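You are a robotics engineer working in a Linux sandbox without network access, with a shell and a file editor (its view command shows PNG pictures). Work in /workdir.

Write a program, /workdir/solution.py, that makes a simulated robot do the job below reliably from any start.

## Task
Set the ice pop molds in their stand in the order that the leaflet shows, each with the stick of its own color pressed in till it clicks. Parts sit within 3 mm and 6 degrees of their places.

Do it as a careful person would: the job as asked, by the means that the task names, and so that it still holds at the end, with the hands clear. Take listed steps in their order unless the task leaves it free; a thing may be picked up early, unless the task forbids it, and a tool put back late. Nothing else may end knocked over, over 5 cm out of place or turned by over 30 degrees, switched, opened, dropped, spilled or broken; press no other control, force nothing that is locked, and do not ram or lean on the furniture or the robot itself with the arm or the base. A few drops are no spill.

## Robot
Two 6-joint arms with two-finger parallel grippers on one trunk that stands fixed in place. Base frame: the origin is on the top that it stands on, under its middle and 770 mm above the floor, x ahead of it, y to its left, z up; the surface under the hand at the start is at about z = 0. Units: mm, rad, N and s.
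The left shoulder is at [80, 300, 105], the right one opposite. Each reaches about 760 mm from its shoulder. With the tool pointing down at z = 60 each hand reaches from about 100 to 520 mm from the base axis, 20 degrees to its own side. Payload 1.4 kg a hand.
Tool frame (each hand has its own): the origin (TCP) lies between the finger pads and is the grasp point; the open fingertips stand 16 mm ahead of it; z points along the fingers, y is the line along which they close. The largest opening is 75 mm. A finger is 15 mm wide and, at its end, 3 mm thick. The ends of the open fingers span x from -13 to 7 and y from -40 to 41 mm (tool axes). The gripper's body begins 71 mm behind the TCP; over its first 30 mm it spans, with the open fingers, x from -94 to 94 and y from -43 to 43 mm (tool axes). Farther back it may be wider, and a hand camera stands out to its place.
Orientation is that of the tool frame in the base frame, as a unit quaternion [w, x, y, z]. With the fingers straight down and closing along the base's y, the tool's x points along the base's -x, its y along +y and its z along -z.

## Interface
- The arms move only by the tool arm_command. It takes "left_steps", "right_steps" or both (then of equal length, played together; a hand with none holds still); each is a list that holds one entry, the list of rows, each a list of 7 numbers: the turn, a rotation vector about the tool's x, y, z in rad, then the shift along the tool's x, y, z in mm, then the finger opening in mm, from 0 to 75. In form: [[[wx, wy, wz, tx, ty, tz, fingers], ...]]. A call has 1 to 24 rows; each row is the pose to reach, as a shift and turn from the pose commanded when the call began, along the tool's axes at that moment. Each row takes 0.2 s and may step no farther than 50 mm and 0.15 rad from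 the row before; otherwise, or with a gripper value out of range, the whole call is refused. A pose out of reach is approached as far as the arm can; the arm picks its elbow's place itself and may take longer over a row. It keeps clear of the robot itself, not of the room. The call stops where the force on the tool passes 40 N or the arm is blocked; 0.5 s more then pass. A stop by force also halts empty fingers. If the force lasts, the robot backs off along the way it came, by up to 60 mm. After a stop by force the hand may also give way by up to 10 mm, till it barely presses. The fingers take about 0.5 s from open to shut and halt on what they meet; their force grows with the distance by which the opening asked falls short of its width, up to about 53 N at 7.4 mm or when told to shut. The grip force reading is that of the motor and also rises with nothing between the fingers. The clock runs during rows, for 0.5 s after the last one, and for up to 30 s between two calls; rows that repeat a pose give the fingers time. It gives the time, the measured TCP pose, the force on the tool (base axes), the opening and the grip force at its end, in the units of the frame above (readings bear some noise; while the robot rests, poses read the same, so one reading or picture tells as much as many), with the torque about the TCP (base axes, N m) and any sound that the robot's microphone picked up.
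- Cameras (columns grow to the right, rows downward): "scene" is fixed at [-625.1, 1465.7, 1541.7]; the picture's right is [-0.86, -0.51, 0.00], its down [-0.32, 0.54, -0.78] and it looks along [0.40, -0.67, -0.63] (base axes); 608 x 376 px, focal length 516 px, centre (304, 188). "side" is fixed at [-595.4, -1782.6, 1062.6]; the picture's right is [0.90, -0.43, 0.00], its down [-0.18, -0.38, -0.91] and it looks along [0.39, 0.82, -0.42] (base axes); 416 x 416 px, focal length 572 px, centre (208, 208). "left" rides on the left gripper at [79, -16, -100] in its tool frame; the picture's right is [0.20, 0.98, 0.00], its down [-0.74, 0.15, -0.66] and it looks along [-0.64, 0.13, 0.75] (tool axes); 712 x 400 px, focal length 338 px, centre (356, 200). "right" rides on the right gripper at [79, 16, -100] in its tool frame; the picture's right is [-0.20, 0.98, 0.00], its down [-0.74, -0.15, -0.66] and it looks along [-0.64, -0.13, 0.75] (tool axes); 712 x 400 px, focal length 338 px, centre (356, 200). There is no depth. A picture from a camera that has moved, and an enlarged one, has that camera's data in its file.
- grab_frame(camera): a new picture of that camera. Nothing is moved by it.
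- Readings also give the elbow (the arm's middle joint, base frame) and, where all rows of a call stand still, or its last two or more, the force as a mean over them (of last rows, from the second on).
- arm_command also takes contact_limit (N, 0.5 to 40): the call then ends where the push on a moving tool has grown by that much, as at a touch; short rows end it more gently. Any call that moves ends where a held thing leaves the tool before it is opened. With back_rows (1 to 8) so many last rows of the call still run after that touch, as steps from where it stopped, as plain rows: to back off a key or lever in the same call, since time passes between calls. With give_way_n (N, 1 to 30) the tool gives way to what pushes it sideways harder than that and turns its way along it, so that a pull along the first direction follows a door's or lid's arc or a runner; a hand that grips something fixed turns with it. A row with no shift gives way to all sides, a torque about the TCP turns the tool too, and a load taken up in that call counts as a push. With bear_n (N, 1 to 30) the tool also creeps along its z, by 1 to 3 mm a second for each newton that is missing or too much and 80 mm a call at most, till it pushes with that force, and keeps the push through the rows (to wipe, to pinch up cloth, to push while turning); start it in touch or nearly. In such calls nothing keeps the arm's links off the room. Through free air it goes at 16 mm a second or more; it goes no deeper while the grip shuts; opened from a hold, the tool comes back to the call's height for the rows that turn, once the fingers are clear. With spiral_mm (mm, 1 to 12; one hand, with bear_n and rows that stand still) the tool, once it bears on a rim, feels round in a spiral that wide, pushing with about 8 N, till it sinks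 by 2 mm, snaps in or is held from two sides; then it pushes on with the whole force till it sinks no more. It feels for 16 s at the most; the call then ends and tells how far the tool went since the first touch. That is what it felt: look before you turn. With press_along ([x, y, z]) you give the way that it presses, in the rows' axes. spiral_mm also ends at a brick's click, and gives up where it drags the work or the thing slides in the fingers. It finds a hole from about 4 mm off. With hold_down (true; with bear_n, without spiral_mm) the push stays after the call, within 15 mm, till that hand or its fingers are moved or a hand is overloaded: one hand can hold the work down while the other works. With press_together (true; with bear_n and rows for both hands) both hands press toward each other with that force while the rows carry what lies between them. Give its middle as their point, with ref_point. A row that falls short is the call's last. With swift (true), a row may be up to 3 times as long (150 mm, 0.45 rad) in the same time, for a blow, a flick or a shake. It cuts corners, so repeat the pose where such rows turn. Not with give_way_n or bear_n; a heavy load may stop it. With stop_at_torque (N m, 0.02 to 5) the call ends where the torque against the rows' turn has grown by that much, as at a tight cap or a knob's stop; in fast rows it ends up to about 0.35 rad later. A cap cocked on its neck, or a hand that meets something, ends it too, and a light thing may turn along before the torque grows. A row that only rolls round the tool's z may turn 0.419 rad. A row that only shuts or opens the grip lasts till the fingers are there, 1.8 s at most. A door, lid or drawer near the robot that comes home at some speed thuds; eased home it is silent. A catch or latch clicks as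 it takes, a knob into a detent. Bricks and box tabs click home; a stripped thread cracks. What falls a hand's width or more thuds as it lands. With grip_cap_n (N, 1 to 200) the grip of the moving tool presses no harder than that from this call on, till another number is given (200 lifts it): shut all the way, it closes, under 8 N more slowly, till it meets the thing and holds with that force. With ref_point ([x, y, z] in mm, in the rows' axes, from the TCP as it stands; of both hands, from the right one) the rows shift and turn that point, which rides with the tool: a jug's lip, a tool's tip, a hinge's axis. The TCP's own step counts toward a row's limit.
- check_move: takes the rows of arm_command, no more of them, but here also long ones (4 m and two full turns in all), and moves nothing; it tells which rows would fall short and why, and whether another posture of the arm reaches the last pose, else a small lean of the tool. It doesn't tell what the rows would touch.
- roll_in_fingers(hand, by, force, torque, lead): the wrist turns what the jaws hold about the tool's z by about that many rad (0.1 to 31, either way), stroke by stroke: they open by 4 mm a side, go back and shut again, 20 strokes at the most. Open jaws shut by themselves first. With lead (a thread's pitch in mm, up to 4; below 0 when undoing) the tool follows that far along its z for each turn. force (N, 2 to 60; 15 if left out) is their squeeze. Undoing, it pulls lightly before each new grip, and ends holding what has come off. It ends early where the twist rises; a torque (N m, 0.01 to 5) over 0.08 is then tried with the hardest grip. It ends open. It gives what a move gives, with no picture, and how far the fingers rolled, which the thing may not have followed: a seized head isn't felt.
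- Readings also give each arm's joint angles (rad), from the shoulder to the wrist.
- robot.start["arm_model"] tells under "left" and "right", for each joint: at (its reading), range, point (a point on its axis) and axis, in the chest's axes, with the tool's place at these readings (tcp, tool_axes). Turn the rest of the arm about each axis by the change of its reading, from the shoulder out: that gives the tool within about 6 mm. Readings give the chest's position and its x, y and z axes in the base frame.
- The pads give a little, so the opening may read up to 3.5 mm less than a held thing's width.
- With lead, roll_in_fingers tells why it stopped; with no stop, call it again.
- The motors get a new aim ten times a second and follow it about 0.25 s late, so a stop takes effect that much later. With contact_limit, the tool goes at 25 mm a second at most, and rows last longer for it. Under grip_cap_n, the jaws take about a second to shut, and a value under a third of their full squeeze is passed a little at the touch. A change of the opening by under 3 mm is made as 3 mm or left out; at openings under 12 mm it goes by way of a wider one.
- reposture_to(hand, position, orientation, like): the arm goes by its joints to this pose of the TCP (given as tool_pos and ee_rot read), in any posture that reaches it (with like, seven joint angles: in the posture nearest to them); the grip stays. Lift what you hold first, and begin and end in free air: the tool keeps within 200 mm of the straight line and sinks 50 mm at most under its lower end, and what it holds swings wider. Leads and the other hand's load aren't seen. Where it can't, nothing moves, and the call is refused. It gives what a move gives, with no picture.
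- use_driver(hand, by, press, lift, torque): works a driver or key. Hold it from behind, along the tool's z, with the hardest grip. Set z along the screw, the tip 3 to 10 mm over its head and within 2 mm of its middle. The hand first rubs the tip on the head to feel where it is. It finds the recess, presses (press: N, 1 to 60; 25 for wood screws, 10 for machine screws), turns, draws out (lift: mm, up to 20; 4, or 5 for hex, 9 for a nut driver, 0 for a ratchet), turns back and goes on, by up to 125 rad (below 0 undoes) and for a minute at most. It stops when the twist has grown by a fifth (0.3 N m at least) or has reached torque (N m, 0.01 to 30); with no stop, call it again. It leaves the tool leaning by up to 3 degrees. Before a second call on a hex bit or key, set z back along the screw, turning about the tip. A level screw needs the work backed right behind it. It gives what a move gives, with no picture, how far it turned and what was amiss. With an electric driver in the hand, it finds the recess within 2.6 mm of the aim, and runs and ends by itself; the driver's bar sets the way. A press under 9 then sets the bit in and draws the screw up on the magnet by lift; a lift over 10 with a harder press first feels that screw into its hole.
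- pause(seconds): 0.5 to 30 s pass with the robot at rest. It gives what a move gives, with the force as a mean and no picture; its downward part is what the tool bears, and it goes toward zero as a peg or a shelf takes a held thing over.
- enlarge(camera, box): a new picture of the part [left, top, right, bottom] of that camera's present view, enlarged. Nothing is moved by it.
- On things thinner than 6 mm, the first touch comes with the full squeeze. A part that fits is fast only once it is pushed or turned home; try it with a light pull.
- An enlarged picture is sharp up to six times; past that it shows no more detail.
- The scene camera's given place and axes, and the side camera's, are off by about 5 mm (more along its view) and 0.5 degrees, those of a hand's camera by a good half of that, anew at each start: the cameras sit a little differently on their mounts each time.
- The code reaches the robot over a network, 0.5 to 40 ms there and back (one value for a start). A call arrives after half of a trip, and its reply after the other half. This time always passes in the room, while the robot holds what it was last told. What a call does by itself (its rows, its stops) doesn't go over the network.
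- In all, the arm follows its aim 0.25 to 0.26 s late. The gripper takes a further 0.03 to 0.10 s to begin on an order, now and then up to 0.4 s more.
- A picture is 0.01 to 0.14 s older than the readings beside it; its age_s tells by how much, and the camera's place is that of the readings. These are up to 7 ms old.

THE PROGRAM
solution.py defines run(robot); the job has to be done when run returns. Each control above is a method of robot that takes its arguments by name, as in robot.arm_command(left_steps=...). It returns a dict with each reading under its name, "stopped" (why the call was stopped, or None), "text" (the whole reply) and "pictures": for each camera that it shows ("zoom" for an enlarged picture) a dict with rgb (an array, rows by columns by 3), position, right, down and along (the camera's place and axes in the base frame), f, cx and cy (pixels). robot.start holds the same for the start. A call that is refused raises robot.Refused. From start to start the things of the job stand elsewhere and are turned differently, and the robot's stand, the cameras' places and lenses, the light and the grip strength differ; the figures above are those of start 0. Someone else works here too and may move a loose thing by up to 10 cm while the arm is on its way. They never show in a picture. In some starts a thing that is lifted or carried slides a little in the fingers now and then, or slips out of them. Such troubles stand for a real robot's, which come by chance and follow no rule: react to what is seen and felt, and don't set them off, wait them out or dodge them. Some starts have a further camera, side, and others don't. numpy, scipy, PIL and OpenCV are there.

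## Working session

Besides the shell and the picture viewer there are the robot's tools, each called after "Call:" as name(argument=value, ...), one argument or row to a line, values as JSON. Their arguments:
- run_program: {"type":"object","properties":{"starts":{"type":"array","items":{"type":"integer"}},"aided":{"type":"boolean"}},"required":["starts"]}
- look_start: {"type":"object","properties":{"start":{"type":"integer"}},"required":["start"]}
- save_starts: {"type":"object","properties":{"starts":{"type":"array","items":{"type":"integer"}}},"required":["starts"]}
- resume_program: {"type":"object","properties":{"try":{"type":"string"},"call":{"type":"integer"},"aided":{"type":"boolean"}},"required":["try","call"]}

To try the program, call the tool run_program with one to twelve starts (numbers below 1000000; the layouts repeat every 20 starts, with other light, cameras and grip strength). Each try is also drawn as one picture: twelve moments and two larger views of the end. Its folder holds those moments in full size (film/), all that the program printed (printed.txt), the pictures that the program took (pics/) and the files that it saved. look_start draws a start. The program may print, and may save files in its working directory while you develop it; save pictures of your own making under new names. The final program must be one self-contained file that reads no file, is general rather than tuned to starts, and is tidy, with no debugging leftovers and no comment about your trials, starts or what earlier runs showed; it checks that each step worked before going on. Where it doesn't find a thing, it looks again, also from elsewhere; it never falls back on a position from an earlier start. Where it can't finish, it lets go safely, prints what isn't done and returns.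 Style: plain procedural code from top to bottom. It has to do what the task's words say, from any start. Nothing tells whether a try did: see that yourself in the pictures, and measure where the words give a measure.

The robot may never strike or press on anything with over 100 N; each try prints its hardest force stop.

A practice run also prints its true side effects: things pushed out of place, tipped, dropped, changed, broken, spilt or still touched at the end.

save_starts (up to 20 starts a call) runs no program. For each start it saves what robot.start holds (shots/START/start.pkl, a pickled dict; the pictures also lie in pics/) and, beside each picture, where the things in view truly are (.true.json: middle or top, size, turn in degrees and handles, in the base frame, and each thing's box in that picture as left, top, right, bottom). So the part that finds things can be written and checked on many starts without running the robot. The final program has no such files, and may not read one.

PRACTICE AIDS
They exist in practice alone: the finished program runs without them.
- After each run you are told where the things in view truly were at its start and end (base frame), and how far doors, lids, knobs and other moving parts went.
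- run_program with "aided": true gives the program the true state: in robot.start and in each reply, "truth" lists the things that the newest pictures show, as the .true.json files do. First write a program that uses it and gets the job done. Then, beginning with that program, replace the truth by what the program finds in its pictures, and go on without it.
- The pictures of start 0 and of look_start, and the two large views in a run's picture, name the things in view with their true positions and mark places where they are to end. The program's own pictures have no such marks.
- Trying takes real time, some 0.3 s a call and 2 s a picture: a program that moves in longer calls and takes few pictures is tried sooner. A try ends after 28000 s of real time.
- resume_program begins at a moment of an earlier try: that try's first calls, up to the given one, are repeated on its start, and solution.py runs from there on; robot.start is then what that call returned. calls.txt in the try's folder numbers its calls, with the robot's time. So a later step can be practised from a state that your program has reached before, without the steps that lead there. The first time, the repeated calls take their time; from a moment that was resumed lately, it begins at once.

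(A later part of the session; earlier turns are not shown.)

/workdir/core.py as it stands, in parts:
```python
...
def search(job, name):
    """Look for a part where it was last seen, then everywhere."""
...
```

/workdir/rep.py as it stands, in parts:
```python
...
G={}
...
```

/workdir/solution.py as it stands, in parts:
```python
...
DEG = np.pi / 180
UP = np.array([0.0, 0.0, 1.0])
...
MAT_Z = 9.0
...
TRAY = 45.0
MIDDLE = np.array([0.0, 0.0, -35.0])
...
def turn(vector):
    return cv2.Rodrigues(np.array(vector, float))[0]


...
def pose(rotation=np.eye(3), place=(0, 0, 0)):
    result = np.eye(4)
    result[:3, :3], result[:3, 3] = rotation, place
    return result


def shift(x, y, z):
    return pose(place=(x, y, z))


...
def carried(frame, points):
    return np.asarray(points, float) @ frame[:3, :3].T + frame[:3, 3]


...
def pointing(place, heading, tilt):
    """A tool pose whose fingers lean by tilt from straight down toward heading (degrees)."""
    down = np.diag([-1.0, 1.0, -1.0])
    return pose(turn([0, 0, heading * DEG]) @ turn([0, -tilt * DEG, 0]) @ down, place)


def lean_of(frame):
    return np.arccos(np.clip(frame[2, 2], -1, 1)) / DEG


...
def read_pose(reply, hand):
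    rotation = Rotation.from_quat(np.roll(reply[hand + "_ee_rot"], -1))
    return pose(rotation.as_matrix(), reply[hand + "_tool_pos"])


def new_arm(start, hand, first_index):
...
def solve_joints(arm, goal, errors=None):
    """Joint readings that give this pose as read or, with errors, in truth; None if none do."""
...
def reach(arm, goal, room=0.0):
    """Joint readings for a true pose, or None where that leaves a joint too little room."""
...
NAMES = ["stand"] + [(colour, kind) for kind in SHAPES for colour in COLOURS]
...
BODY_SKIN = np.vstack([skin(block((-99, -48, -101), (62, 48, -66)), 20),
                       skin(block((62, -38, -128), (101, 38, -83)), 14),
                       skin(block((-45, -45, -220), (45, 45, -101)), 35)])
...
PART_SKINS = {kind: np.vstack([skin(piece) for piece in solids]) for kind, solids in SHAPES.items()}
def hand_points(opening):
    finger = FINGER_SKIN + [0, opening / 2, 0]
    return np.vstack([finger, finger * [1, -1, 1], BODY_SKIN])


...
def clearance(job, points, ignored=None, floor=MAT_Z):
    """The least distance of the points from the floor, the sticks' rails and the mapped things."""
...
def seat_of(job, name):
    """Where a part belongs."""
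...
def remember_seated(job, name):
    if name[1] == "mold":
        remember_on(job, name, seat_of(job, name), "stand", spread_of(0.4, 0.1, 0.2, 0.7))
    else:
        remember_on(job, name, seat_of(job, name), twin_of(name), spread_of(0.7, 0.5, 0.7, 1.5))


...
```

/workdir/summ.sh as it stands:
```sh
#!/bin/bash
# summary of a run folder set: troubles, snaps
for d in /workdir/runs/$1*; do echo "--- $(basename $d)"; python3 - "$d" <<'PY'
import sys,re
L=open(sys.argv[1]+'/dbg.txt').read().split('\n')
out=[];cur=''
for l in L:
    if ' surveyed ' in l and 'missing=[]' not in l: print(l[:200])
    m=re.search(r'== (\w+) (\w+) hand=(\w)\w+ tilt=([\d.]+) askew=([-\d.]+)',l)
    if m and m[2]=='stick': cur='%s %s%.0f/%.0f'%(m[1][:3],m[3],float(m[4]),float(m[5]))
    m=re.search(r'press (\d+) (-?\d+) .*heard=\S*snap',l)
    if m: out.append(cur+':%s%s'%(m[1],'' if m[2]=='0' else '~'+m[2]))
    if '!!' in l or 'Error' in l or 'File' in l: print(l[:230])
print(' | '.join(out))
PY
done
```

Call:
run_program(
  starts=[10,11,12,13],
  aided=true,
)

```text
start 10: the program ran to its end; ended at 849 s after 1605 calls; force stops 0; side effects: none; picture: runs/035_start10/film.png
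truly, at the start (base frame, mm): red ice pop mold middle [315.0, 230.0, 53.0], turned -90.0 degrees; orange ice pop mold middle [237.0, 380.0, 53.0], turned -90.0 degrees; yellow ice pop mold middle [393.0, 305.0, 53.0], turned -90.0 degrees; green ice pop mold middle [237.0, 230.0, 53.0], turned -90.0 degrees; teal ice pop mold middle [315.0, 380.0, 53.0], turned -90.0 degrees; blue ice pop mold middle [393.0, 230.0, 53.0], turned -90.0 degrees; purple ice pop mold middle [237.0, 305.0, 53.0], turned -90.0 degrees; pink ice pop mold middle [393.0, 380.0, 53.0], turned -90.0 degrees; red ice pop stick middle [237.0, -360.0, 66.0], turned -90.0 degrees; orange ice pop stick middle [392.0, -285.0, 66.0], turned -90.0 degrees; yellow ice pop stick middle [316.0, -210.0, 66.0], turned -90.0 degrees; green ice pop stick middle [392.0, -360.0, 66.0], turned -90.0 degrees; teal ice pop stick middle [236.0, -210.0, 66.0], turned -90.0 degrees; blue ice pop stick middle [316.0, -360.0, 66.0], turned -90.0 degrees; purple ice pop stick middle [392.0, -210.0, 66.0], turned -90.0 degrees; pink ice pop stick middle [237.0, -285.0, 66.0], turned -90.0 degrees
truly, at the end (base frame, mm): red ice pop mold middle [354.0, 109.0, 61.0], turned -90.0 degrees; orange ice pop mold middle [354.0, 293.0, 21.0], turned -1.0 degrees; yellow ice pop mold middle [355.0, -23.0, 61.0], turned -89.0 degrees; green ice pop mold middle [355.0, -89.0, 61.0], turned -90.0 degrees; teal ice pop mold middle [294.0, 109.0, 61.0], turned -90.0 degrees; blue ice pop mold middle [296.0, 44.0, 61.0], turned -90.0 degrees; purple ice pop mold middle [295.0, -23.0, 61.0], turned -90.0 degrees; pink ice pop mold middle [295.0, -89.0, 61.0], turned -91.0 degrees; red ice pop stick middle [354.0, 109.0,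 96.0], turned -89.0 degrees; orange ice pop stick middle [393.0, -285.0, 66.0], turned -90.0 degrees; yellow ice pop stick middle [356.0, -232.0, 39.0], turned -94.0 degrees; green ice pop stick middle [355.0, -89.0, 96.0], turned -90.0 degrees; teal ice pop stick middle [294.0, 109.0, 97.0], turned -88.0 degrees; blue ice pop stick middle [296.0, 43.0, 96.0], turned -90.0 degrees; pink ice pop stick middle [184.0, -77.0, 29.0], turned 103.0 degrees; water glass middle [445.0, -560.0, 60.0], turned 90.0 degrees
Not done: orange mold, orange stick, yellow stick, purple stick, pink stick

start 11: the program ran to its end; ended at 727 s after 857 calls; force stops 0; side effects: none; picture: runs/035_start11/film.png
truly, at the start (base frame, mm): red ice pop mold middle [315.0, 230.0, 53.0], turned -90.0 degrees; orange ice pop mold middle [237.0, 380.0, 53.0], turned -90.0 degrees; yellow ice pop mold middle [393.0, 305.0, 53.0], turned -90.0 degrees; green ice pop mold middle [237.0, 230.0, 53.0], turned -90.0 degrees; teal ice pop mold middle [315.0, 380.0, 53.0], turned -90.0 degrees; blue ice pop mold middle [393.0, 230.0, 53.0], turned -90.0 degrees; purple ice pop mold middle [237.0, 305.0, 53.0], turned -90.0 degrees; pink ice pop mold middle [393.0, 380.0, 53.0], turned -90.0 degrees; red ice pop stick middle [237.0, -360.0, 66.0], turned -90.0 degrees; orange ice pop stick middle [392.0, -285.0, 66.0], turned -90.0 degrees; yellow ice pop stick middle [316.0, -210.0, 66.0], turned -90.0 degrees; green ice pop stick middle [392.0, -360.0, 66.0], turned -90.0 degrees; teal ice pop stick middle [236.0, -210.0, 66.0], turned -90.0 degrees; blue ice pop stick middle [316.0, -360.0, 66.0], turned -90.0 degrees; purple ice pop stick middle [392.0, -210.0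, 66.0], turned -90.0 degrees; pink ice pop stick middle [237.0, -285.0, 66.0], turned -90.0 degrees
truly, at the end (base frame, mm): red ice pop mold middle [355.0, 110.0, 61.0], turned -91.0 degrees; orange ice pop mold middle [354.0, 42.0, 61.0], turned -90.0 degrees; yellow ice pop mold middle [355.0, -24.0, 61.0], turned -90.0 degrees; green ice pop mold middle [355.0, -88.0, 61.0], turned -90.0 degrees; teal ice pop mold middle [295.0, 108.0, 61.0], turned -90.0 degrees; blue ice pop mold middle [295.0, 43.0, 61.0], turned -89.0 degrees; purple ice pop mold middle [295.0, -22.0, 61.0], turned -90.0 degrees; pink ice pop mold middle [295.0, -88.0, 61.0], turned -90.0 degrees; red ice pop stick middle [355.0, 110.0, 97.0], turned -91.0 degrees; orange ice pop stick middle [354.0, 43.0, 97.0], turned -90.0 degrees; yellow ice pop stick middle [355.0, -23.0, 96.0], turned -90.0 degrees; green ice pop stick middle [355.0, -88.0, 96.0], turned -90.0 degrees; teal ice pop stick middle [295.0, 108.0, 97.0], turned -91.0 degrees; blue ice pop stick middle [283.0, -161.0, 40.0], turned 96.0 degrees; purple ice pop stick middle [295.0, -22.0, 96.0], turned -91.0 degrees; pink ice pop stick middle [294.0, -89.0, 97.0], turned -90.0 degrees
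Not done: blue stick

start 12: the program ran to its end; ended at 739 s after 599 calls; force stops 0; side effects: none; picture: runs/035_start12/film.png
truly, at the start (base frame, mm): red ice pop mold middle [315.0, 230.0, 53.0], turned -90.0 degrees; orange ice pop mold middle [237.0, 380.0, 53.0], turned -90.0 degrees; yellow ice pop mold middle [393.0, 305.0, 53.0], turned -90.0 degrees; green ice pop mold middle [237.0, 230.0, 53.0], turned -90.0 degrees; teal ice pop mold middle [315.0, 380.0, 53.0], turned -90.0 degrees; blue ice pop mold middle [393.0, 230.0, 53.0], turned -90.0 degrees; purple ice pop mold middle [237.0, 305.0, 53.0], turned -90.0 degrees; pink ice pop mold middle [393.0, 380.0, 53.0], turned -90.0 degrees; red ice pop stick middle [237.0, -360.0, 66.0], turned -90.0 degrees; orange ice pop stick middle [394.0, -286.0, 66.0], turned -91.0 degrees; yellow ice pop stick middle [316.0, -210.0, 66.0], turned -90.0 degrees; green ice pop stick middle [392.0, -360.0, 66.0], turned -90.0 degrees; teal ice pop stick middle [236.0, -210.0, 66.0], turned -90.0 degrees; blue ice pop stick middle [316.0, -360.0, 66.0], turned -90.0 degrees; purple ice pop stick middle [392.0, -210.0, 66.0], turned -90.0 degrees; pink ice pop stick middle [237.0, -285.0, 66.0], turned -90.0 degrees
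truly, at the end (base frame, mm): red ice pop mold middle [355.0, 108.0, 61.0], turned -90.0 degrees; orange ice pop mold middle [355.0, 42.0, 61.0], turned -90.0 degrees; yellow ice pop mold middle [356.0, -24.0, 61.0], turned -90.0 degrees; green ice pop mold middle [356.0, -89.0, 61.0], turned -91.0 degrees; teal ice pop mold middle [295.0, 108.0, 61.0], turned -90.0 degrees; blue ice pop mold middle [296.0, 42.0, 61.0], turned -90.0 degrees; purple ice pop mold middle [296.0, -23.0, 61.0], turned -90.0 degrees; pink ice pop mold middle [295.0, -89.0, 61.0], turned -90.0 degrees; red ice pop stick middle [355.0, 109.0, 97.0], turned -90.0 degrees; orange ice pop stick middle [355.0, 42.0, 96.0], turned -89.0 degrees; yellow ice pop stick middle [356.0, -24.0, 96.0], turned -90.0 degrees; green ice pop stick middle [356.0, -89.0, 96.0], turned -91.0 degrees; teal ice pop stick middle [295.0, 109.0, 96.0], turned -89.0 degrees; blue ice pop stick middle [296.0, 42.0, 96.0], turned -90.0 degrees; purple ice pop stick middle [296.0, -24.0, 97.0], turned -90.0 degrees; pink ice pop stick middle [295.0, -90.0, 96.0], turned -90.0 degrees
All molds stand in the leaflet's order, and every stick has clicked.

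start 13: the program ran to its end; ended at 1153 s after 1476 calls; force stops 0; side effects: pop stick purple on the floor; picture: runs/035_start13/film.png
truly, at the start (base frame, mm): red ice pop mold middle [315.0, 230.0, 53.0], turned -90.0 degrees; orange ice pop mold middle [237.0, 380.0, 53.0], turned -90.0 degrees; yellow ice pop mold middle [393.0, 305.0, 53.0], turned -90.0 degrees; green ice pop mold middle [237.0, 230.0, 53.0], turned -90.0 degrees; teal ice pop mold middle [315.0, 380.0, 53.0], turned -90.0 degrees; blue ice pop mold middle [393.0, 230.0, 53.0], turned -90.0 degrees; purple ice pop mold middle [237.0, 305.0, 53.0], turned -90.0 degrees; pink ice pop mold middle [393.0, 380.0, 53.0], turned -90.0 degrees; red ice pop stick middle [237.0, -360.0, 66.0], turned -90.0 degrees; orange ice pop stick middle [392.0, -285.0, 66.0], turned -90.0 degrees; yellow ice pop stick middle [316.0, -210.0, 66.0], turned -90.0 degrees; green ice pop stick middle [392.0, -360.0, 66.0], turned -90.0 degrees; teal ice pop stick middle [236.0, -210.0, 66.0], turned -90.0 degrees; blue ice pop stick middle [316.0, -360.0, 66.0], turned -90.0 degrees; purple ice pop stick middle [392.0, -210.0, 66.0], turned -90.0 degrees; pink ice pop stick middle [237.0, -285.0, 66.0], turned -90.0 degrees
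truly, at the end (base frame, mm): red ice pop mold middle [354.0, 109.0, 61.0], turned -90.0 degrees; orange ice pop mold middle [354.0, 44.0, 61.0], turned -90.0 degrees; yellow ice pop mold middle [354.0, -24.0, 61.0], turned -90.0 degrees; green ice pop mold middle [355.0, -90.0, 61.0], turned -91.0 degrees; teal ice pop mold middle [295.0, 109.0, 61.0], turned -89.0 degrees; blue ice pop mold middle [295.0, 42.0, 61.0], turned -91.0 degrees; purple ice pop mold middle [295.0, -23.0, 61.0], turned -89.0 degrees; pink ice pop mold middle [294.0, -90.0, 61.0], turned -90.0 degrees; red ice pop stick middle [354.0, 109.0, 96.0], turned -89.0 degrees; orange ice pop stick middle [354.0, 43.0, 96.0], turned -90.0 degrees; yellow ice pop stick middle [354.0, -25.0, 97.0], turned -90.0 degrees; green ice pop stick middle [266.0, -251.0, 39.0], turned -82.0 degrees; teal ice pop stick middle [246.0, 4.0, 29.0], turned 35.0 degrees; blue ice pop stick middle [295.0, 42.0, 97.0], turned -93.0 degrees; purple ice pop stick middle [-92.0, -314.0, -750.0], turned 50.0 degrees; pink ice pop stick middle [294.0, -90.0, 96.0], turned -90.0 degrees
Not done: green stick, teal stick, purple stick
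```

```bash
cd /workdir; ./summ.sh 035 | cut -c1-210
```

```text
--- 035_start10
27 t35 surveyed missing=[('orange', 'mold')] readings=5 kinds=1
85 t101 !! seat_part (('orange', 'mold'),): it slipped out of the fingers stop=stopped in row 3 (left hand): the held thing left the tool; the comman truth=([235.0, 378.0, 53.0], -93.0, 1, [9.0, 97.0])
109 t131 !! DROP orange mold k=6 n=16 at=[262.6, 243.7, 206.2] truth=([316.0, 299.0, 21.0], -90.0, 86, [4.0, 39.0])
110 t132 !! seat_part (('orange', 'mold'),): it slipped out of the fingers stop=None truth=([316.0, 299.0, 21.0], -90.0, 86, [4.0, 39.0])
166 t192 !! seat_part (('orange', 'mold'),): no grip suits it stop=None truth=([316.0, 299.0, 21.0], -90.0, 86, [4.0, 39.0])
258 t300 !! DROP teal mold k=13 n=14 at=[250.5, 119.8, 205.1] truth=([249.0, 108.0, 53.0], -91.0, 0, [9.0, 97.0])
259 t301 !! seat_part (('teal', 'mold'),): it slipped out of the fingers stop=None truth=([249.0, 108.0, 53.0], -91.0, 0, [9.0, 97.0])
623 t337 !! turning orange mold hand=left tilt=80.00 cost=60 target=[351.9 334.8  24.2] r[-66.3  66.3  71.1] tool=[351.9 329.1  30.9] r[ 124.2 -124.2    6.5]
645 t385 !! seat_part (('orange', 'mold'),): no grip suits it stop=None truth=([354.0, 293.0, 21.0], -1.0, 86, [4.0, 39.0])
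688 t440 !! DROP yellow stick k=5 n=11 at=[307.7, -89.2, 228.4] truth=([356.0, -232.0, 39.0], -94.0, 114, [-7.0, 85.0])
689 t441 !! seat_part (('yellow', 'stick'),): it slipped out of the fingers stop=None truth=([356.0, -232.0, 39.0], -94.0, 114, [-7.0, 85.0])
708 t462 !! seat_part (('yellow', 'stick'),): no grip suits it stop=None truth=([356.0, -232.0, 39.0], -94.0, 114, [-7.0, 85.0])
815 t598 !! DROP purple stick k=11 n=14 at=[242.7, -15.6, 236.5] truth=([204.0, -50.0, 30.0], -94.0, 120, [-11.0, 71.0])
816 t599 !! seat_part (('purple', 'stick'),): it slipped out of the fingers stop=None truth=([204.0, -50.0, 30.0], -94.0, 120, [-11.0, 71.0])
1062 t625 !! turning purple stick hand=right tilt=110.00 cost=290 target=[241.3 197.2  33.7] r[-20.4  76.1  25.2] tool=[223.7 187.   38. ] r[-38.5 143.6  11. ]
1299 t696 !! turning purple stick hand=left tilt=90.00 cost=270 target=[315.9 256.7  33.7] r[-20.4  76.1  25.2] tool=[300.7 247.9  39.1] r[-43.6 162.6   4.6]
1533 t744 !! turning purple stick hand=left tilt=110.00 cost=290 target=[303.8 328.9  33.7] r[-79.4 -45.9 -98.1] tool=[293.6 311.3  38. ] r[-75.4 130.6  21.6]
1555 t786 !! seat_part (('purple', 'stick'),): no grip suits it stop=None truth=([284.0, 294.0, 29.0], 150.0, 107, [-2.0, 60.0])
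1568 t800 !! DROP pink stick k=4 n=11 at=[242.5, -196.9, 220.1] truth=([184.0, -77.0, 29.0], 103.0, 107, [-2.0, 60.0])
1569 t801 !! seat_part (('pink', 'stick'),): it slipped out of the fingers stop=None truth=([184.0, -77.0, 29.0], 103.0, 107, [-2.0, 60.0])
1588 t821 !! seat_part (('pink', 'stick'),): no grip suits it stop=None truth=([184.0, -77.0, 29.0], 103.0, 107, [-2.0, 60.0])
1596 t836 !! seat_part (('orange', 'mold'),): no grip suits it stop=None truth=([354.0, 293.0, 21.0], -1.0, 86, [4.0, 39.0])
1598 t839 !! seat_part (('yellow', 'stick'),): no grip suits it stop=None truth=([356.0, -232.0, 39.0], -94.0, 114, [-7.0, 85.0])
1600 t841 !! seat_part (('purple', 'stick'),): no grip suits it stop=None truth=([284.0, 294.0, 29.0], 150.0, 107, [-2.0, 60.0])
1602 t844 !! seat_part (('pink', 'stick'),): no grip suits it stop=None truth=([184.0, -77.0, 29.0], 103.0, 107, [-2.0, 60.0])
red r35/15:22 | gre r20/0:22 | tea r30/15:22~2 | blu r22/15:22
--- 035_start11
119 t147 !! DROP pink mold k=12 n=21 at=[294.2, 84.3, 210.5] truth=([314.0, 67.0, 117.0], -91.0, 85, [89.0, 145.0])
120 t148 !! seat_part (('pink', 'mold'),): it slipped out of the fingers stop=None truth=([314.0, 67.0, 117.0], -91.0, 85, [89.0, 145.0])
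413 t166 !! turning pink mold hand=right tilt=40.00 cost=420.00 target=[ 212.3 -119.3   97. ] r[ 0.  0. 60.] tool=[ 209.4 -117.6   63.3] r[154.8 -41.5  56.3]
682 t522 !! DROP blue stick k=7 n=18 at=[284.1, -192.3, 213.6] truth=([283.0, -161.0, 40.0], 97.0, 116, [-11.0, 92.0])
683 t523 !! seat_part (('blue', 'stick'),): it slipped out of the fingers stop=None truth=([283.0, -161.0, 40.0], 97.0, 116, [-11.0, 92.0])
786 t636 !! seat_part (('blue', 'stick'),): no grip suits it stop=None truth=([283.0, -161.0, 40.0], 97.0, 116, [-11.0, 92.0])
854 t721 !! seat_part (('blue', 'stick'),): no grip suits it stop=None truth=([283.0, -161.0, 40.0], 96.0, 116, [-11.0, 92.0])
ora r32/0:16 | yel r25/0:16 | gre r20/0:22 | pur r25/0:22 | pin r20/0:16
--- 035_start12
97 t121 !! DROP red mold k=6 n=9 at=[309.5, 110.2, 211.2] truth=([314.0, 153.0, 139.0], -90.0, 0, [95.0, 183.0])
98 t122 !! seat_part (('red', 'mold'),): it slipped out of the fingers stop=None truth=([314.0, 153.0, 139.0], -90.0, 0, [95.0, 183.0])
138 t173 !! DROP pink mold k=19 n=21 at=[241.3, -76.2, 208.6] truth=([251.0, -105.0, 57.0], -90.0, 20, [7.0, 106.0])
139 t173 !! seat_part (('pink', 'mold'),): it slipped out of the fingers stop=None truth=([251.0, -105.0, 57.0], -90.0, 20, [7.0, 106.0])
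255 t323 !! seat_part (('pink', 'mold'),): something is not where it was stop=None truth=([251.0, -105.0, 57.0], -90.0, 20, [7.0, 106.0])
ora r30/0:22 | yel r25/0:16 | gre r20/0:22 | tea r32/15:22 | blu r25/15:22 | pur r25/0:22~-2 | pin r20/0:22
--- 035_start13
258 t312 !! DROP yellow stick k=2 n=12 at=[312.5, -202.2, 236.2] truth=([316.0, -210.0, 66.0], -90.0, 2, [12.0, 120.0])
259 t313 !! seat_part (('yellow', 'stick'),): it slipped out of the fingers stop=None truth=([316.0, -210.0, 66.0], -90.0, 2, [12.0, 120.0])
309 t369 !! DROP green stick k=11 n=14 at=[304.2, -75.3, 230.7] truth=([266.0, -251.0, 39.0], -82.0, 114, [-7.0, 85.0])
310 t370 !! seat_part (('green', 'stick'),): it slipped out of the fingers stop=None truth=([266.0, -251.0, 39.0], -82.0, 114, [-7.0, 85.0])
409 t478 !! search (('green', 'stick'),): it can't be found stop=None truth=([266.0, -251.0, 39.0], -82.0, 114, [-7.0, 85.0])
510 t591 !! search (('green', 'stick'),): it can't be found stop=None truth=([266.0, -251.0, 39.0], -82.0, 114, [-7.0, 85.0])
524 t607 !! DROP teal stick k=7 n=15 at=[229.6, -28.0, 232.3] truth=([246.0, 4.0, 29.0], 35.0, 107, [-2.0, 60.0])
525 t608 !! seat_part (('teal', 'stick'),): it slipped out of the fingers stop=None truth=([246.0, 4.0, 29.0], 35.0, 107, [-2.0, 60.0])
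1079 t634 !! seat_part (('teal', 'stick'),): no grip suits it stop=None truth=([246.0, 4.0, 29.0], 35.0, 107, [-2.0, 60.0])
1119 t744 !! DROP purple stick k=7 n=12 at=[278.1, -54.1, 232.4] truth=([-90.0, -199.0, -712.0], -113.0, 165, [-770.0, -655.0])
1120 t745 !! seat_part (('purple', 'stick'),): it slipped out of the fingers stop=None truth=([-92.0, -314.0, -750.0], 50.0, 107, [-781.0, -719.0])
1217 t854 !! search (('purple', 'stick'),): it can't be found stop=None truth=([-92.0, -314.0, -750.0], 50.0, 107, [-781.0, -719.0])
1316 t966 !! search (('purple', 'stick'),): it can't be found stop=None truth=([-92.0, -314.0, -750.0], 50.0, 107, [-781.0, -719.0])
1373 t1034 !! seat_part (('green', 'stick'),): no grip suits it stop=None truth=([266.0, -251.0, 39.0], -82.0, 114, [-7.0, 85.0])
1375 t1038 !! seat_part (('teal', 'stick'),): no grip suits it stop=None truth=([246.0, 4.0, 29.0], 35.0, 107, [-2.0, 60.0])
1473 t1149 !! search (('purple', 'stick'),): it can't be found stop=None truth=([-92.0, -314.0, -750.0], 50.0, 107, [-781.0, -719.0])
red r32/15:22 | ora r28/0:16 | yel r20/0:22 | blu r20/15:22 | pin r20/0:22
```

```bash
cd /workdir && cat > stat4.py <<'EOF'
import glob,pickle,re,os,numpy as np
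tot=0
for d in sorted(glob.glob('runs/0[1-9]*')):
    if not os.path.exists(d+'/dbg.txt'): continue
    L=open(d+'/dbg.txt').read().split('\n')
    n={k:sum(bool(re.search(r'== \w+ '+k,l)) for l in L) for k in ('mold','stick')}
    if n['mold']+n['stick']==0: continue
    out=[];cur=None;cnt=0
    for i,l in enumerate(L):
        m=re.search(r'== (\w+) (\w+)',l)
        if m: cur=m[1]+' '+m[2]; cnt+=1
        if 'slipped' in l and 'DROP' not in L[i-1]: out.append('#%d %s @%s %s'%(cnt,cur,l.split()[0],re.search(r'row \d+',l)[0] if 'row' in l else '-'))
        m=re.search(r'held tight=(\S+) best=(\S+) change=\[(.*)\]',l)
        if m:
            c=np.array(m[3].split(),float)
            if np.abs(c[:3]).max()>1.5 or np.abs(c[3:]).max()>3: out.append('slide #%d %s %s'%(cnt,cur,c))
    print(d[5:],n['mold'],n['stick'],out)
EOF
python3 stat4.py | cut -c1-260
```

```text
010_start1 9 8 []
010_start2 8 8 []
010_start3 8 10 []
014_start2 9 1 ['#1 green mold @34 row 4']
025_start2 8 8 []
026_start0 8 9 []
026_start1 8 9 ['#16 pink stick @362 row 4']
026_start3 8 8 []
026_start4 8 9 []
027_start4 10 6 []
028_start4 8 8 []
028_start5 8 8 ['slide #16 pink stick [-0.7 -0.1  3.9 -0.1 -0.2 -1.1]']
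028_start6 8 9 []
028_start7 8 9 []
028_start8 8 7 ['#3 orange mold @103 row 12', 'slide #15 pink stick [-1.7 -0.6  3.7  0.8 -0.3  0.5]']
028_start9 8 8 ['slide #11 yellow stick [-0.9 -0.3  3.7  0.3  0.7 -0.1]']
031_start8 1 0 []
032_start10 11 0 ['slide #1 green mold [-0.3  0.3  3.2 -0.4 -0.4 -0.4]', '#3 yellow mold @78 row 4', 'slide #9 blue mold [-0.1  0.3  3.6 -0.4  1.4 -0.6]']
032_start11 9 8 []
032_start12 9 0 []
034_start40 8 8 []
034_start41 8 8 []
034_start42 8 8 ['slide #1 green mold [ 0.4 -0.1  2.5 -0.2 -0.6  0.1]', 'slide #1 green mold [ 2.3  0.1  5.5 -0.2  3.8  0.4]', 'slide #4 red mold [ 0.1 -0.1  2.7 -0.3 -0.3 -0.8]']
034_start43 8 12 ['slide #1 green mold [ 0.2  0.9  2.7 -0.3 -0.5 -0.4]']
034_start53 8 8 ['slide #4 red mold [ 1.1 -0.6  4.  -0.1 -0.3 -0.6]', 'slide #11 yellow stick [-1.8  0.3  3.9 -0.1  2.2 -0.3]', 'slide #14 blue stick [0.7 0.1 7.9 0.6 5.2 1.5]']
034_start54 8 8 []
035_start10 10 7 ['slide #1 green mold [-0.6  0.3  3.5 -0.4 -0.3 -0.2]', '#3 orange mold @85 row 3', 'slide #7 purple mold [ 0.   0.3  3.1 -0.3 -0.2 -0.4]']
035_start11 9 8 []
035_start12 11 8 []
035_start13 8 9 ['slide #12 yellow stick [-1.8  0.3  4.2 -0.6  0.3 -0.7]', 'slide #17 pink stick [-1.1 -0.1  4.6 -0.   0.7 -0.5]']
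```

```bash
cd /workdir && cat > t30.py <<'EOF'
import pickle,glob,re,collections,numpy as np
C=collections.Counter(); ex={}
for d in sorted(glob.glob('runs/03[25]*')):
    start,log=pickle.load(open(d+'/log.pkl','rb'))
    for n,k,r in log:
        if n=='check_move':
            t=r[1] if isinstance(r,tuple) else r['text']
            key=re.sub(r'-?[\d.]+','#',t)[:230]; C[key]+=1; ex[key]=t
for k,c in C.most_common(9): print(c,ex[k][:420].replace('\n',' '),'\n')
print(np.round(start['arm_model']['left']['range'],2).tolist())
EOF
python3 t30.py; grep -E "free|mapped" runs/035_start13/dbg.txt | head -12 | cut -c1-250
```

```text
2513 every row is in reach 

520 right hand would fall short: row 1, 2 (row 1: joint 6 at its end (1 is at the shoulder); short by 229.0 mm and 1.606 rad; another posture of the arm reaches the last pose) 

192 right hand would fall short: row 1 (row 1: joint 4 at its end (1 is at the shoulder); short by 264.0 mm and 1.885 rad; another posture of the arm reaches the last pose) 

154 left hand would fall short: row 2 (row 2: the arm would meet the robot's body; short by 85.0 mm and 0.0 rad; no clear posture reaches the last pose from here; it does with the tool turned by [0.14, 0.209, 0.087] rad about the base axes) 

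83 left hand would fall short: row 1, 2 (row 1: joint 4 at its end (1 is at the shoulder); short by 185.0 mm and 1.658 rad; another posture of the arm reaches the last pose) 

48 right hand would fall short: row 1, 2 (row 1: joint 6 at its end (1 is at the shoulder); short by 113.0 mm and 1.309 rad; no clear posture reaches the last pose from here; it does with the tool turned by [0.105, -0.017, 0.244] rad about the base axes) 

42 left hand would fall short: row 2 (row 2: the arm would meet the robot's body; short by 83.0 mm and 0.0 rad; another posture of the arm reaches the last pose) 

24 left hand would fall short: row 1, 2 (row 1: the arm would meet the robot's body; short by 5.0 mm and 0.035 rad; no clear posture reaches the last pose from here; it does with the tool turned by [0.035, 0.436, 0.297] rad about the base axes) 

19 left hand would fall short: row 1 (row 1: joint 4 at its end (1 is at the shoulder); short by 116.0 mm and 1.152 rad; another posture of the arm reaches the last pose) 

[[-2.58, 3.02], [-1.54, 2.06], [0.0, 0.0], [0.03, 3.05], [-1.54, 1.54], [0.03, 3.11], [-2.06, 2.06]]
329 t391 free share=0.84 overlap=0.33 views=3 pose=[ 269.3 -315.2   17.6] r[116.5   8.2   8. ] mid=[ 260.8 -268.6   41.4] lean=116.59 truth=([266.0, -251.0, 39.0], -82.0, 114, [-7.0, 85.0])
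386 t449 free share=0.79 overlap=0.41 views=3 pose=[ 271.7 -315.    17. ] r[116.2   6.9  10.4] mid=[ 262.2 -268.4   40.3] lean=116.10 truth=([266.0, -251.0, 39.0], -82.0, 114, [-7.0, 85.0])
430 t504 free share=0.62 overlap=0.46 views=2 pose=[ 286.5 -311.1   -4.9] r[133.   16.1  22.7] mid=[ 267.3 -276.8   30.7] lean=132.11 truth=([266.0, -251.0, 39.0], -82.0, 114, [-7.0, 85.0])
487 t561 free share=0.80 overlap=0.42 views=3 pose=[ 271.3 -314.4   16.8] r[116.9   7.8   9.4] mid=[ 262.  -268.1   40.9] lean=116.96 truth=([266.0, -251.0, 39.0], -82.0, 114, [-7.0, 85.0])
544 t628 free share=0.94 overlap=0.88 views=3 pose=[215.2  26.   12.4] r[ -51.9 -101.2  -40.5] mid=[241.8 -16.1  30.4] lean=109.94 truth=([246.0, 4.0, 29.0], 35.0, 107, [-2.0, 60.0])
1139 t767 free share=0.25 overlap=0.22 views=3 pose=[ 517.7 -142.    77. ] r[16.1 -3.9 97.1] mid=[ 510.  -131.1   25.7] lean=14.60 truth=([-92.0, -314.0, -750.0], 50.0, 107, [-781.0, -719.0])
1183 t818 free share=0.25 overlap=0.42 views=3 pose=[500.2  24.   82.5] r[  11.   -25.5 -127.5] mid=[515.3  10.7  33.4] lean=22.31 truth=([-92.0, -314.0, -750.0], 50.0, 107, [-781.0, -719.0])
1238 t880 free share=0.26 overlap=0.23 views=3 pose=[ 521.7 -135.5   75. ] r[ 9.4 14.2 85.4] mid=[ 507.7 -137.8   23.9] lean=15.52 truth=([-92.0, -314.0, -750.0], 50.0, 107, [-781.0, -719.0])
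1282 t930 free share=0.23 overlap=0.42 views=3 pose=[499.4  22.7  82.7] r[  14.   -24.5 -128. ] mid=[516.   10.9  33.8] lean=22.59 truth=([-92.0, -314.0, -750.0], 50.0, 107, [-781.0, -719.0])
1373 t1034 free share=0.79 overlap=0.81 views=3 pose=[ 270.1 -316.6   18.7] r[114.1   8.9   6.1] mid=[ 262.4 -269.    40.5] lean=114.33 truth=([266.0, -251.0, 39.0], -82.0, 114, [-7.0, 85.0])
1395 t1062 free share=0.27 overlap=0.22 views=3 pose=[ 520.3 -133.9   76. ] r[ 5.  13.6 85.1] mid=[ 509.2 -138.5   24.4] lean=13.16 truth=([-92.0, -314.0, -750.0], 50.0, 107, [-781.0, -719.0])
1439 t1113 free share=0.24 overlap=0.42 views=3 pose=[505.9  25.7  76.7] r[   0.8  -29.6 -117.9] mid=[517.4   7.   28.5] lean=24.51 truth=([-92.0, -314.0, -750.0], 50.0, 107, [-781.0, -719.0])
```

```bash
cd /workdir && export OMP_NUM_THREADS=1 OPENBLAS_NUM_THREADS=1 && cat > post9.py <<'EOF'
import pickle
job=G['job']; n=len(job.robot.log); job.robot=None
pickle.dump(job,open(os.environ['OUT'],'wb')); print('frozen at call',n)
EOF
(OUT=/workdir/jobA.pkl STOP=1555 POST=/workdir/post9.py python3 rep.py 035_start10 & OUT=/workdir/jobB.pkl STOP=786 POST=/workdir/post9.py python3 rep.py 035_start11; wait) | tail -4
python3 - <<'EOF'
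import pickle,glob,re,numpy as np,sys
sys.path.insert(0,'/workdir')
from solution import *
# where does the robot refuse for its body?
for d in sorted(glob.glob('/workdir/runs/035*')):
    start,log=pickle.load(open(d+'/log.pkl','rb')); last=start; out=[]
    for n,k,r in log:
        if n=='arm_command' and not isinstance(r,tuple): last=r
        if n=='check_move' and not isinstance(r,tuple) and "robot's body" in r['text']:
            hand=list(k)[0].split('_')[0]; row=np.array(list(k.values())[0][0][-1])
            T=read_pose(last,hand)@pose(turn(row[:3]),row[3:6])
            arm=new_arm(start,hand,0); q=solve_joints(arm,T)
            out.append((hand[0],np.round(T[:3,3],-1).tolist(),round(180-lean_of(T),-1),None if q is None else np.round(q,1).tolist()))
    seen=[]
    for o in out:
        if o[:2] not in [s[:2] for s in seen]: seen.append(o)
    print(d[-7:],len(out)); [print('  ',s) for s in seen[:8]]
EOF
```

```text
frozen at call 786
frozen at call 1555
start10 34
   ('l', [220.0, 300.0, 90.0], np.float64(20.0), [-0.0, -0.5, 2.4, 1.0, 1.6, -0.0])
   ('l', [220.0, 300.0, 80.0], np.float64(30.0), [-0.0, -0.7, 2.5, 0.9, 1.6, -0.0])
   ('r', [150.0, -30.0, 20.0], np.float64(30.0), [1.7, 0.2, 2.3, 0.7, 2.2, -1.4])
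   ('r', [160.0, -30.0, 30.0], np.float64(30.0), [1.7, 0.2, 2.3, 0.7, 2.2, -1.4])
start11 0
start12 0
start13 176
   ('l', [200.0, 130.0, 40.0], np.float64(50.0), [0.8, -0.9, 2.9, 0.3, 1.4, -0.2])
   ('l', [200.0, 200.0, 30.0], np.float64(50.0), [0.3, -1.0, 2.9, 0.6, 1.0, -0.6])
   ('l', [210.0, 190.0, 30.0], np.float64(40.0), [0.4, -0.9, 2.8, 0.6, 1.2, -0.6])
   ('l', [200.0, 200.0, 40.0], np.float64(50.0), [0.3, -1.0, 2.9, 0.6, 1.0, -0.6])
   ('l', [210.0, 190.0, 40.0], np.float64(40.0), [0.4, -0.9, 2.8, 0.6, 1.2, -0.6])
   ('l', [210.0, 200.0, 40.0], np.float64(50.0), [0.3, -1.0, 2.9, 0.6, 1.0, -0.6])
   ('l', [180.0, 160.0, 30.0], np.float64(40.0), [1.7, -0.4, 2.8, 0.8, 2.2, -1.5])
   ('l', [190.0, 160.0, 40.0], np.float64(30.0), [1.5, -0.5, 2.7, 0.8, 2.1, -1.7])
```

```bash
cd /workdir && cat > t31.py <<'EOF'
import pickle,time,sys
import solution as S
from solution import *
job=pickle.load(open('jobB.pkl','rb'))
for n in NAMES[1:]:
    job.things.pop(n,None)
for n in NAMES[1:]: remember_seated(job,n)
st=job.things['stand']; print(st[:3,3])
def grip(tilt,heading=0,h=-16,pad=(0,0,9)):
    R=pointing((0,0,0),heading,tilt)[:3,:3]; return pose(R,h*UP-R@pad)
def ok(arm,tool,opening,name,room=0.05):
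    return (carried(tool,BODY_SKIN)[:,2].min()>MAT_Z+3 and clearance(job,carried(tool,hand_points(opening)),name)>2 and (q:=reach(arm,tool,room)) is not None and q[2]<2.35)
name=('purple','stick')
if 'pick' in sys.argv:
  for hand,arm in job.arms.items():
    for spot in [(250,200),(330,230),(400,230),(260,330),(400,330),(400,400),(215,-60),(215,60)]:
        best={}
        for sign in (1,-1):
            for tau in range(60,121,10):
                hs=[]
                for psi in range(0,360,20):
                    R=turn(psi*DEG*UP)@turn([0,107*DEG,0]); f=pose(R,np.r_[spot,0]-R@MIDDLE); f[2,3]+=MAT_Z-carried(f,PART_SKINS['stick'])[:,2].min()
                    for hd in (0,180):
                        tool=f@grip(sign*tau,hd)
                        if tool[2,2]<-0.25 and ok(arm,tool,42,name): hs.append(psi)
                if hs: best[sign]=(tau,hs); break
        if best: print(hand,spot,best)
else:
  for col in job.order:
    name=(col,'stick'); seat=seat_of(job,name); out=[]
    for hand,arm in job.arms.items():
      for height in (30,):
        for sign in (1,-1):
            res=[]
            for lam in (0,20):
                b=None
                for tau in range(120,39,-10):
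                    for spin in range(-180,180,30):
                        f=seat@shift(0,0,-TRAY)@pose(turn(spin*DEG*UP)@turn([0,sign*lam*DEG,0]))@shift(0,0,TRAY+height)
                        tool=f@grip(sign*tau)
                        if ok(arm,tool,32,name): b=(tau,spin); break
                    if b: break
                res.append(b)
            out.append('%s%+d %s'%(hand[0],sign,res))
    print(col,' | '.join(out))
EOF
export OMP_NUM_THREADS=1 OPENBLAS_NUM_THREADS=1; time (python3 t31.py pick > /tmp/p.txt & python3 t31.py; wait; cat /tmp/p.txt)
```

```text
[322.5  12.4  94.3]
red l+1 [(80, -90), (100, -90)] | l-1 [(80, 90), (90, 90)] | r+1 [(80, 0), (90, 0)] | r-1 [None, None]
orange l+1 [(80, 0), (90, 0)] | l-1 [(40, -150), (60, -150)] | r+1 [(80, 0), (90, 0)] | r-1 [None, (60, -60)]
yellow l+1 [(80, 0), (90, 0)] | l-1 [None, (60, 60)] | r+1 [(80, 0), (90, 0)] | r-1 [(40, 150), (60, 150)]
green l+1 [(80, 0), (90, 0)] | l-1 [None, None] | r+1 [(80, 90), (100, 90)] | r-1 [(70, -90), (80, -90)]
teal l+1 [(80, -90), (90, -90)] | l-1 [(60, -150), (90, -150)] | r+1 [(90, 0), (110, 0)] | r-1 [(60, -180), (60, -60)]
blue l+1 [(70, -90), (90, 0)] | l-1 [(40, 60), (80, -150)] | r+1 [(90, 0), (110, 0)] | r-1 [(40, -60), (60, -60)]
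purple l+1 [(90, 0), (110, 0)] | l-1 [(50, -180), (60, 60)] | r+1 [(80, 0), (100, 0)] | r-1 [(40, -60), (60, -60)]
pink l+1 [(80, -30), (110, 0)] | l-1 [(60, -180), (70, -180)] | r+1 [(70, 0), (90, 0)] | r-1 [(60, -90), (90, 150)]
[322.5  12.4  94.3]
left (250, 200) {1: (80, [20, 40, 60]), -1: (120, [240])}
left (330, 230) {1: (80, [40, 60, 80, 100]), -1: (90, [80, 100, 120, 140, 160, 180])}
left (400, 230) {1: (80, [60, 80, 100, 120]), -1: (90, [80, 100, 120, 140, 160, 180])}
left (260, 330) {1: (80, [0, 20, 40, 60, 80, 100, 280, 300, 320, 340]), -1: (110, [120, 140, 160, 180, 200, 220, 240, 260])}
left (400, 330) {1: (80, [80, 100, 120, 240, 260, 280, 300]), -1: (90, [80, 100, 120, 140, 160, 180, 200, 220, 240, 260, 280])}
left (400, 400) {1: (80, [80, 100, 120, 140, 260, 280, 300]), -1: (90, [100, 120, 140, 160, 180, 200, 220, 240, 260, 280, 300])}
left (215, -60) {1: (80, [180, 200, 220]), -1: (90, [160, 180, 200])}
left (215, 60) {1: (80, [200, 220, 240]), -1: (90, [160, 180, 200])}
right (250, 200) {1: (80, [180])}
right (215, -60) {1: (80, [120, 140, 160]), -1: (90, [160, 180, 200])}
right (215, 60) {1: (80, [140, 160, 180]), -1: (90, [160, 180, 200])}
real	0m9.807s
user	0m17.231s
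sys	0m0.108s
```

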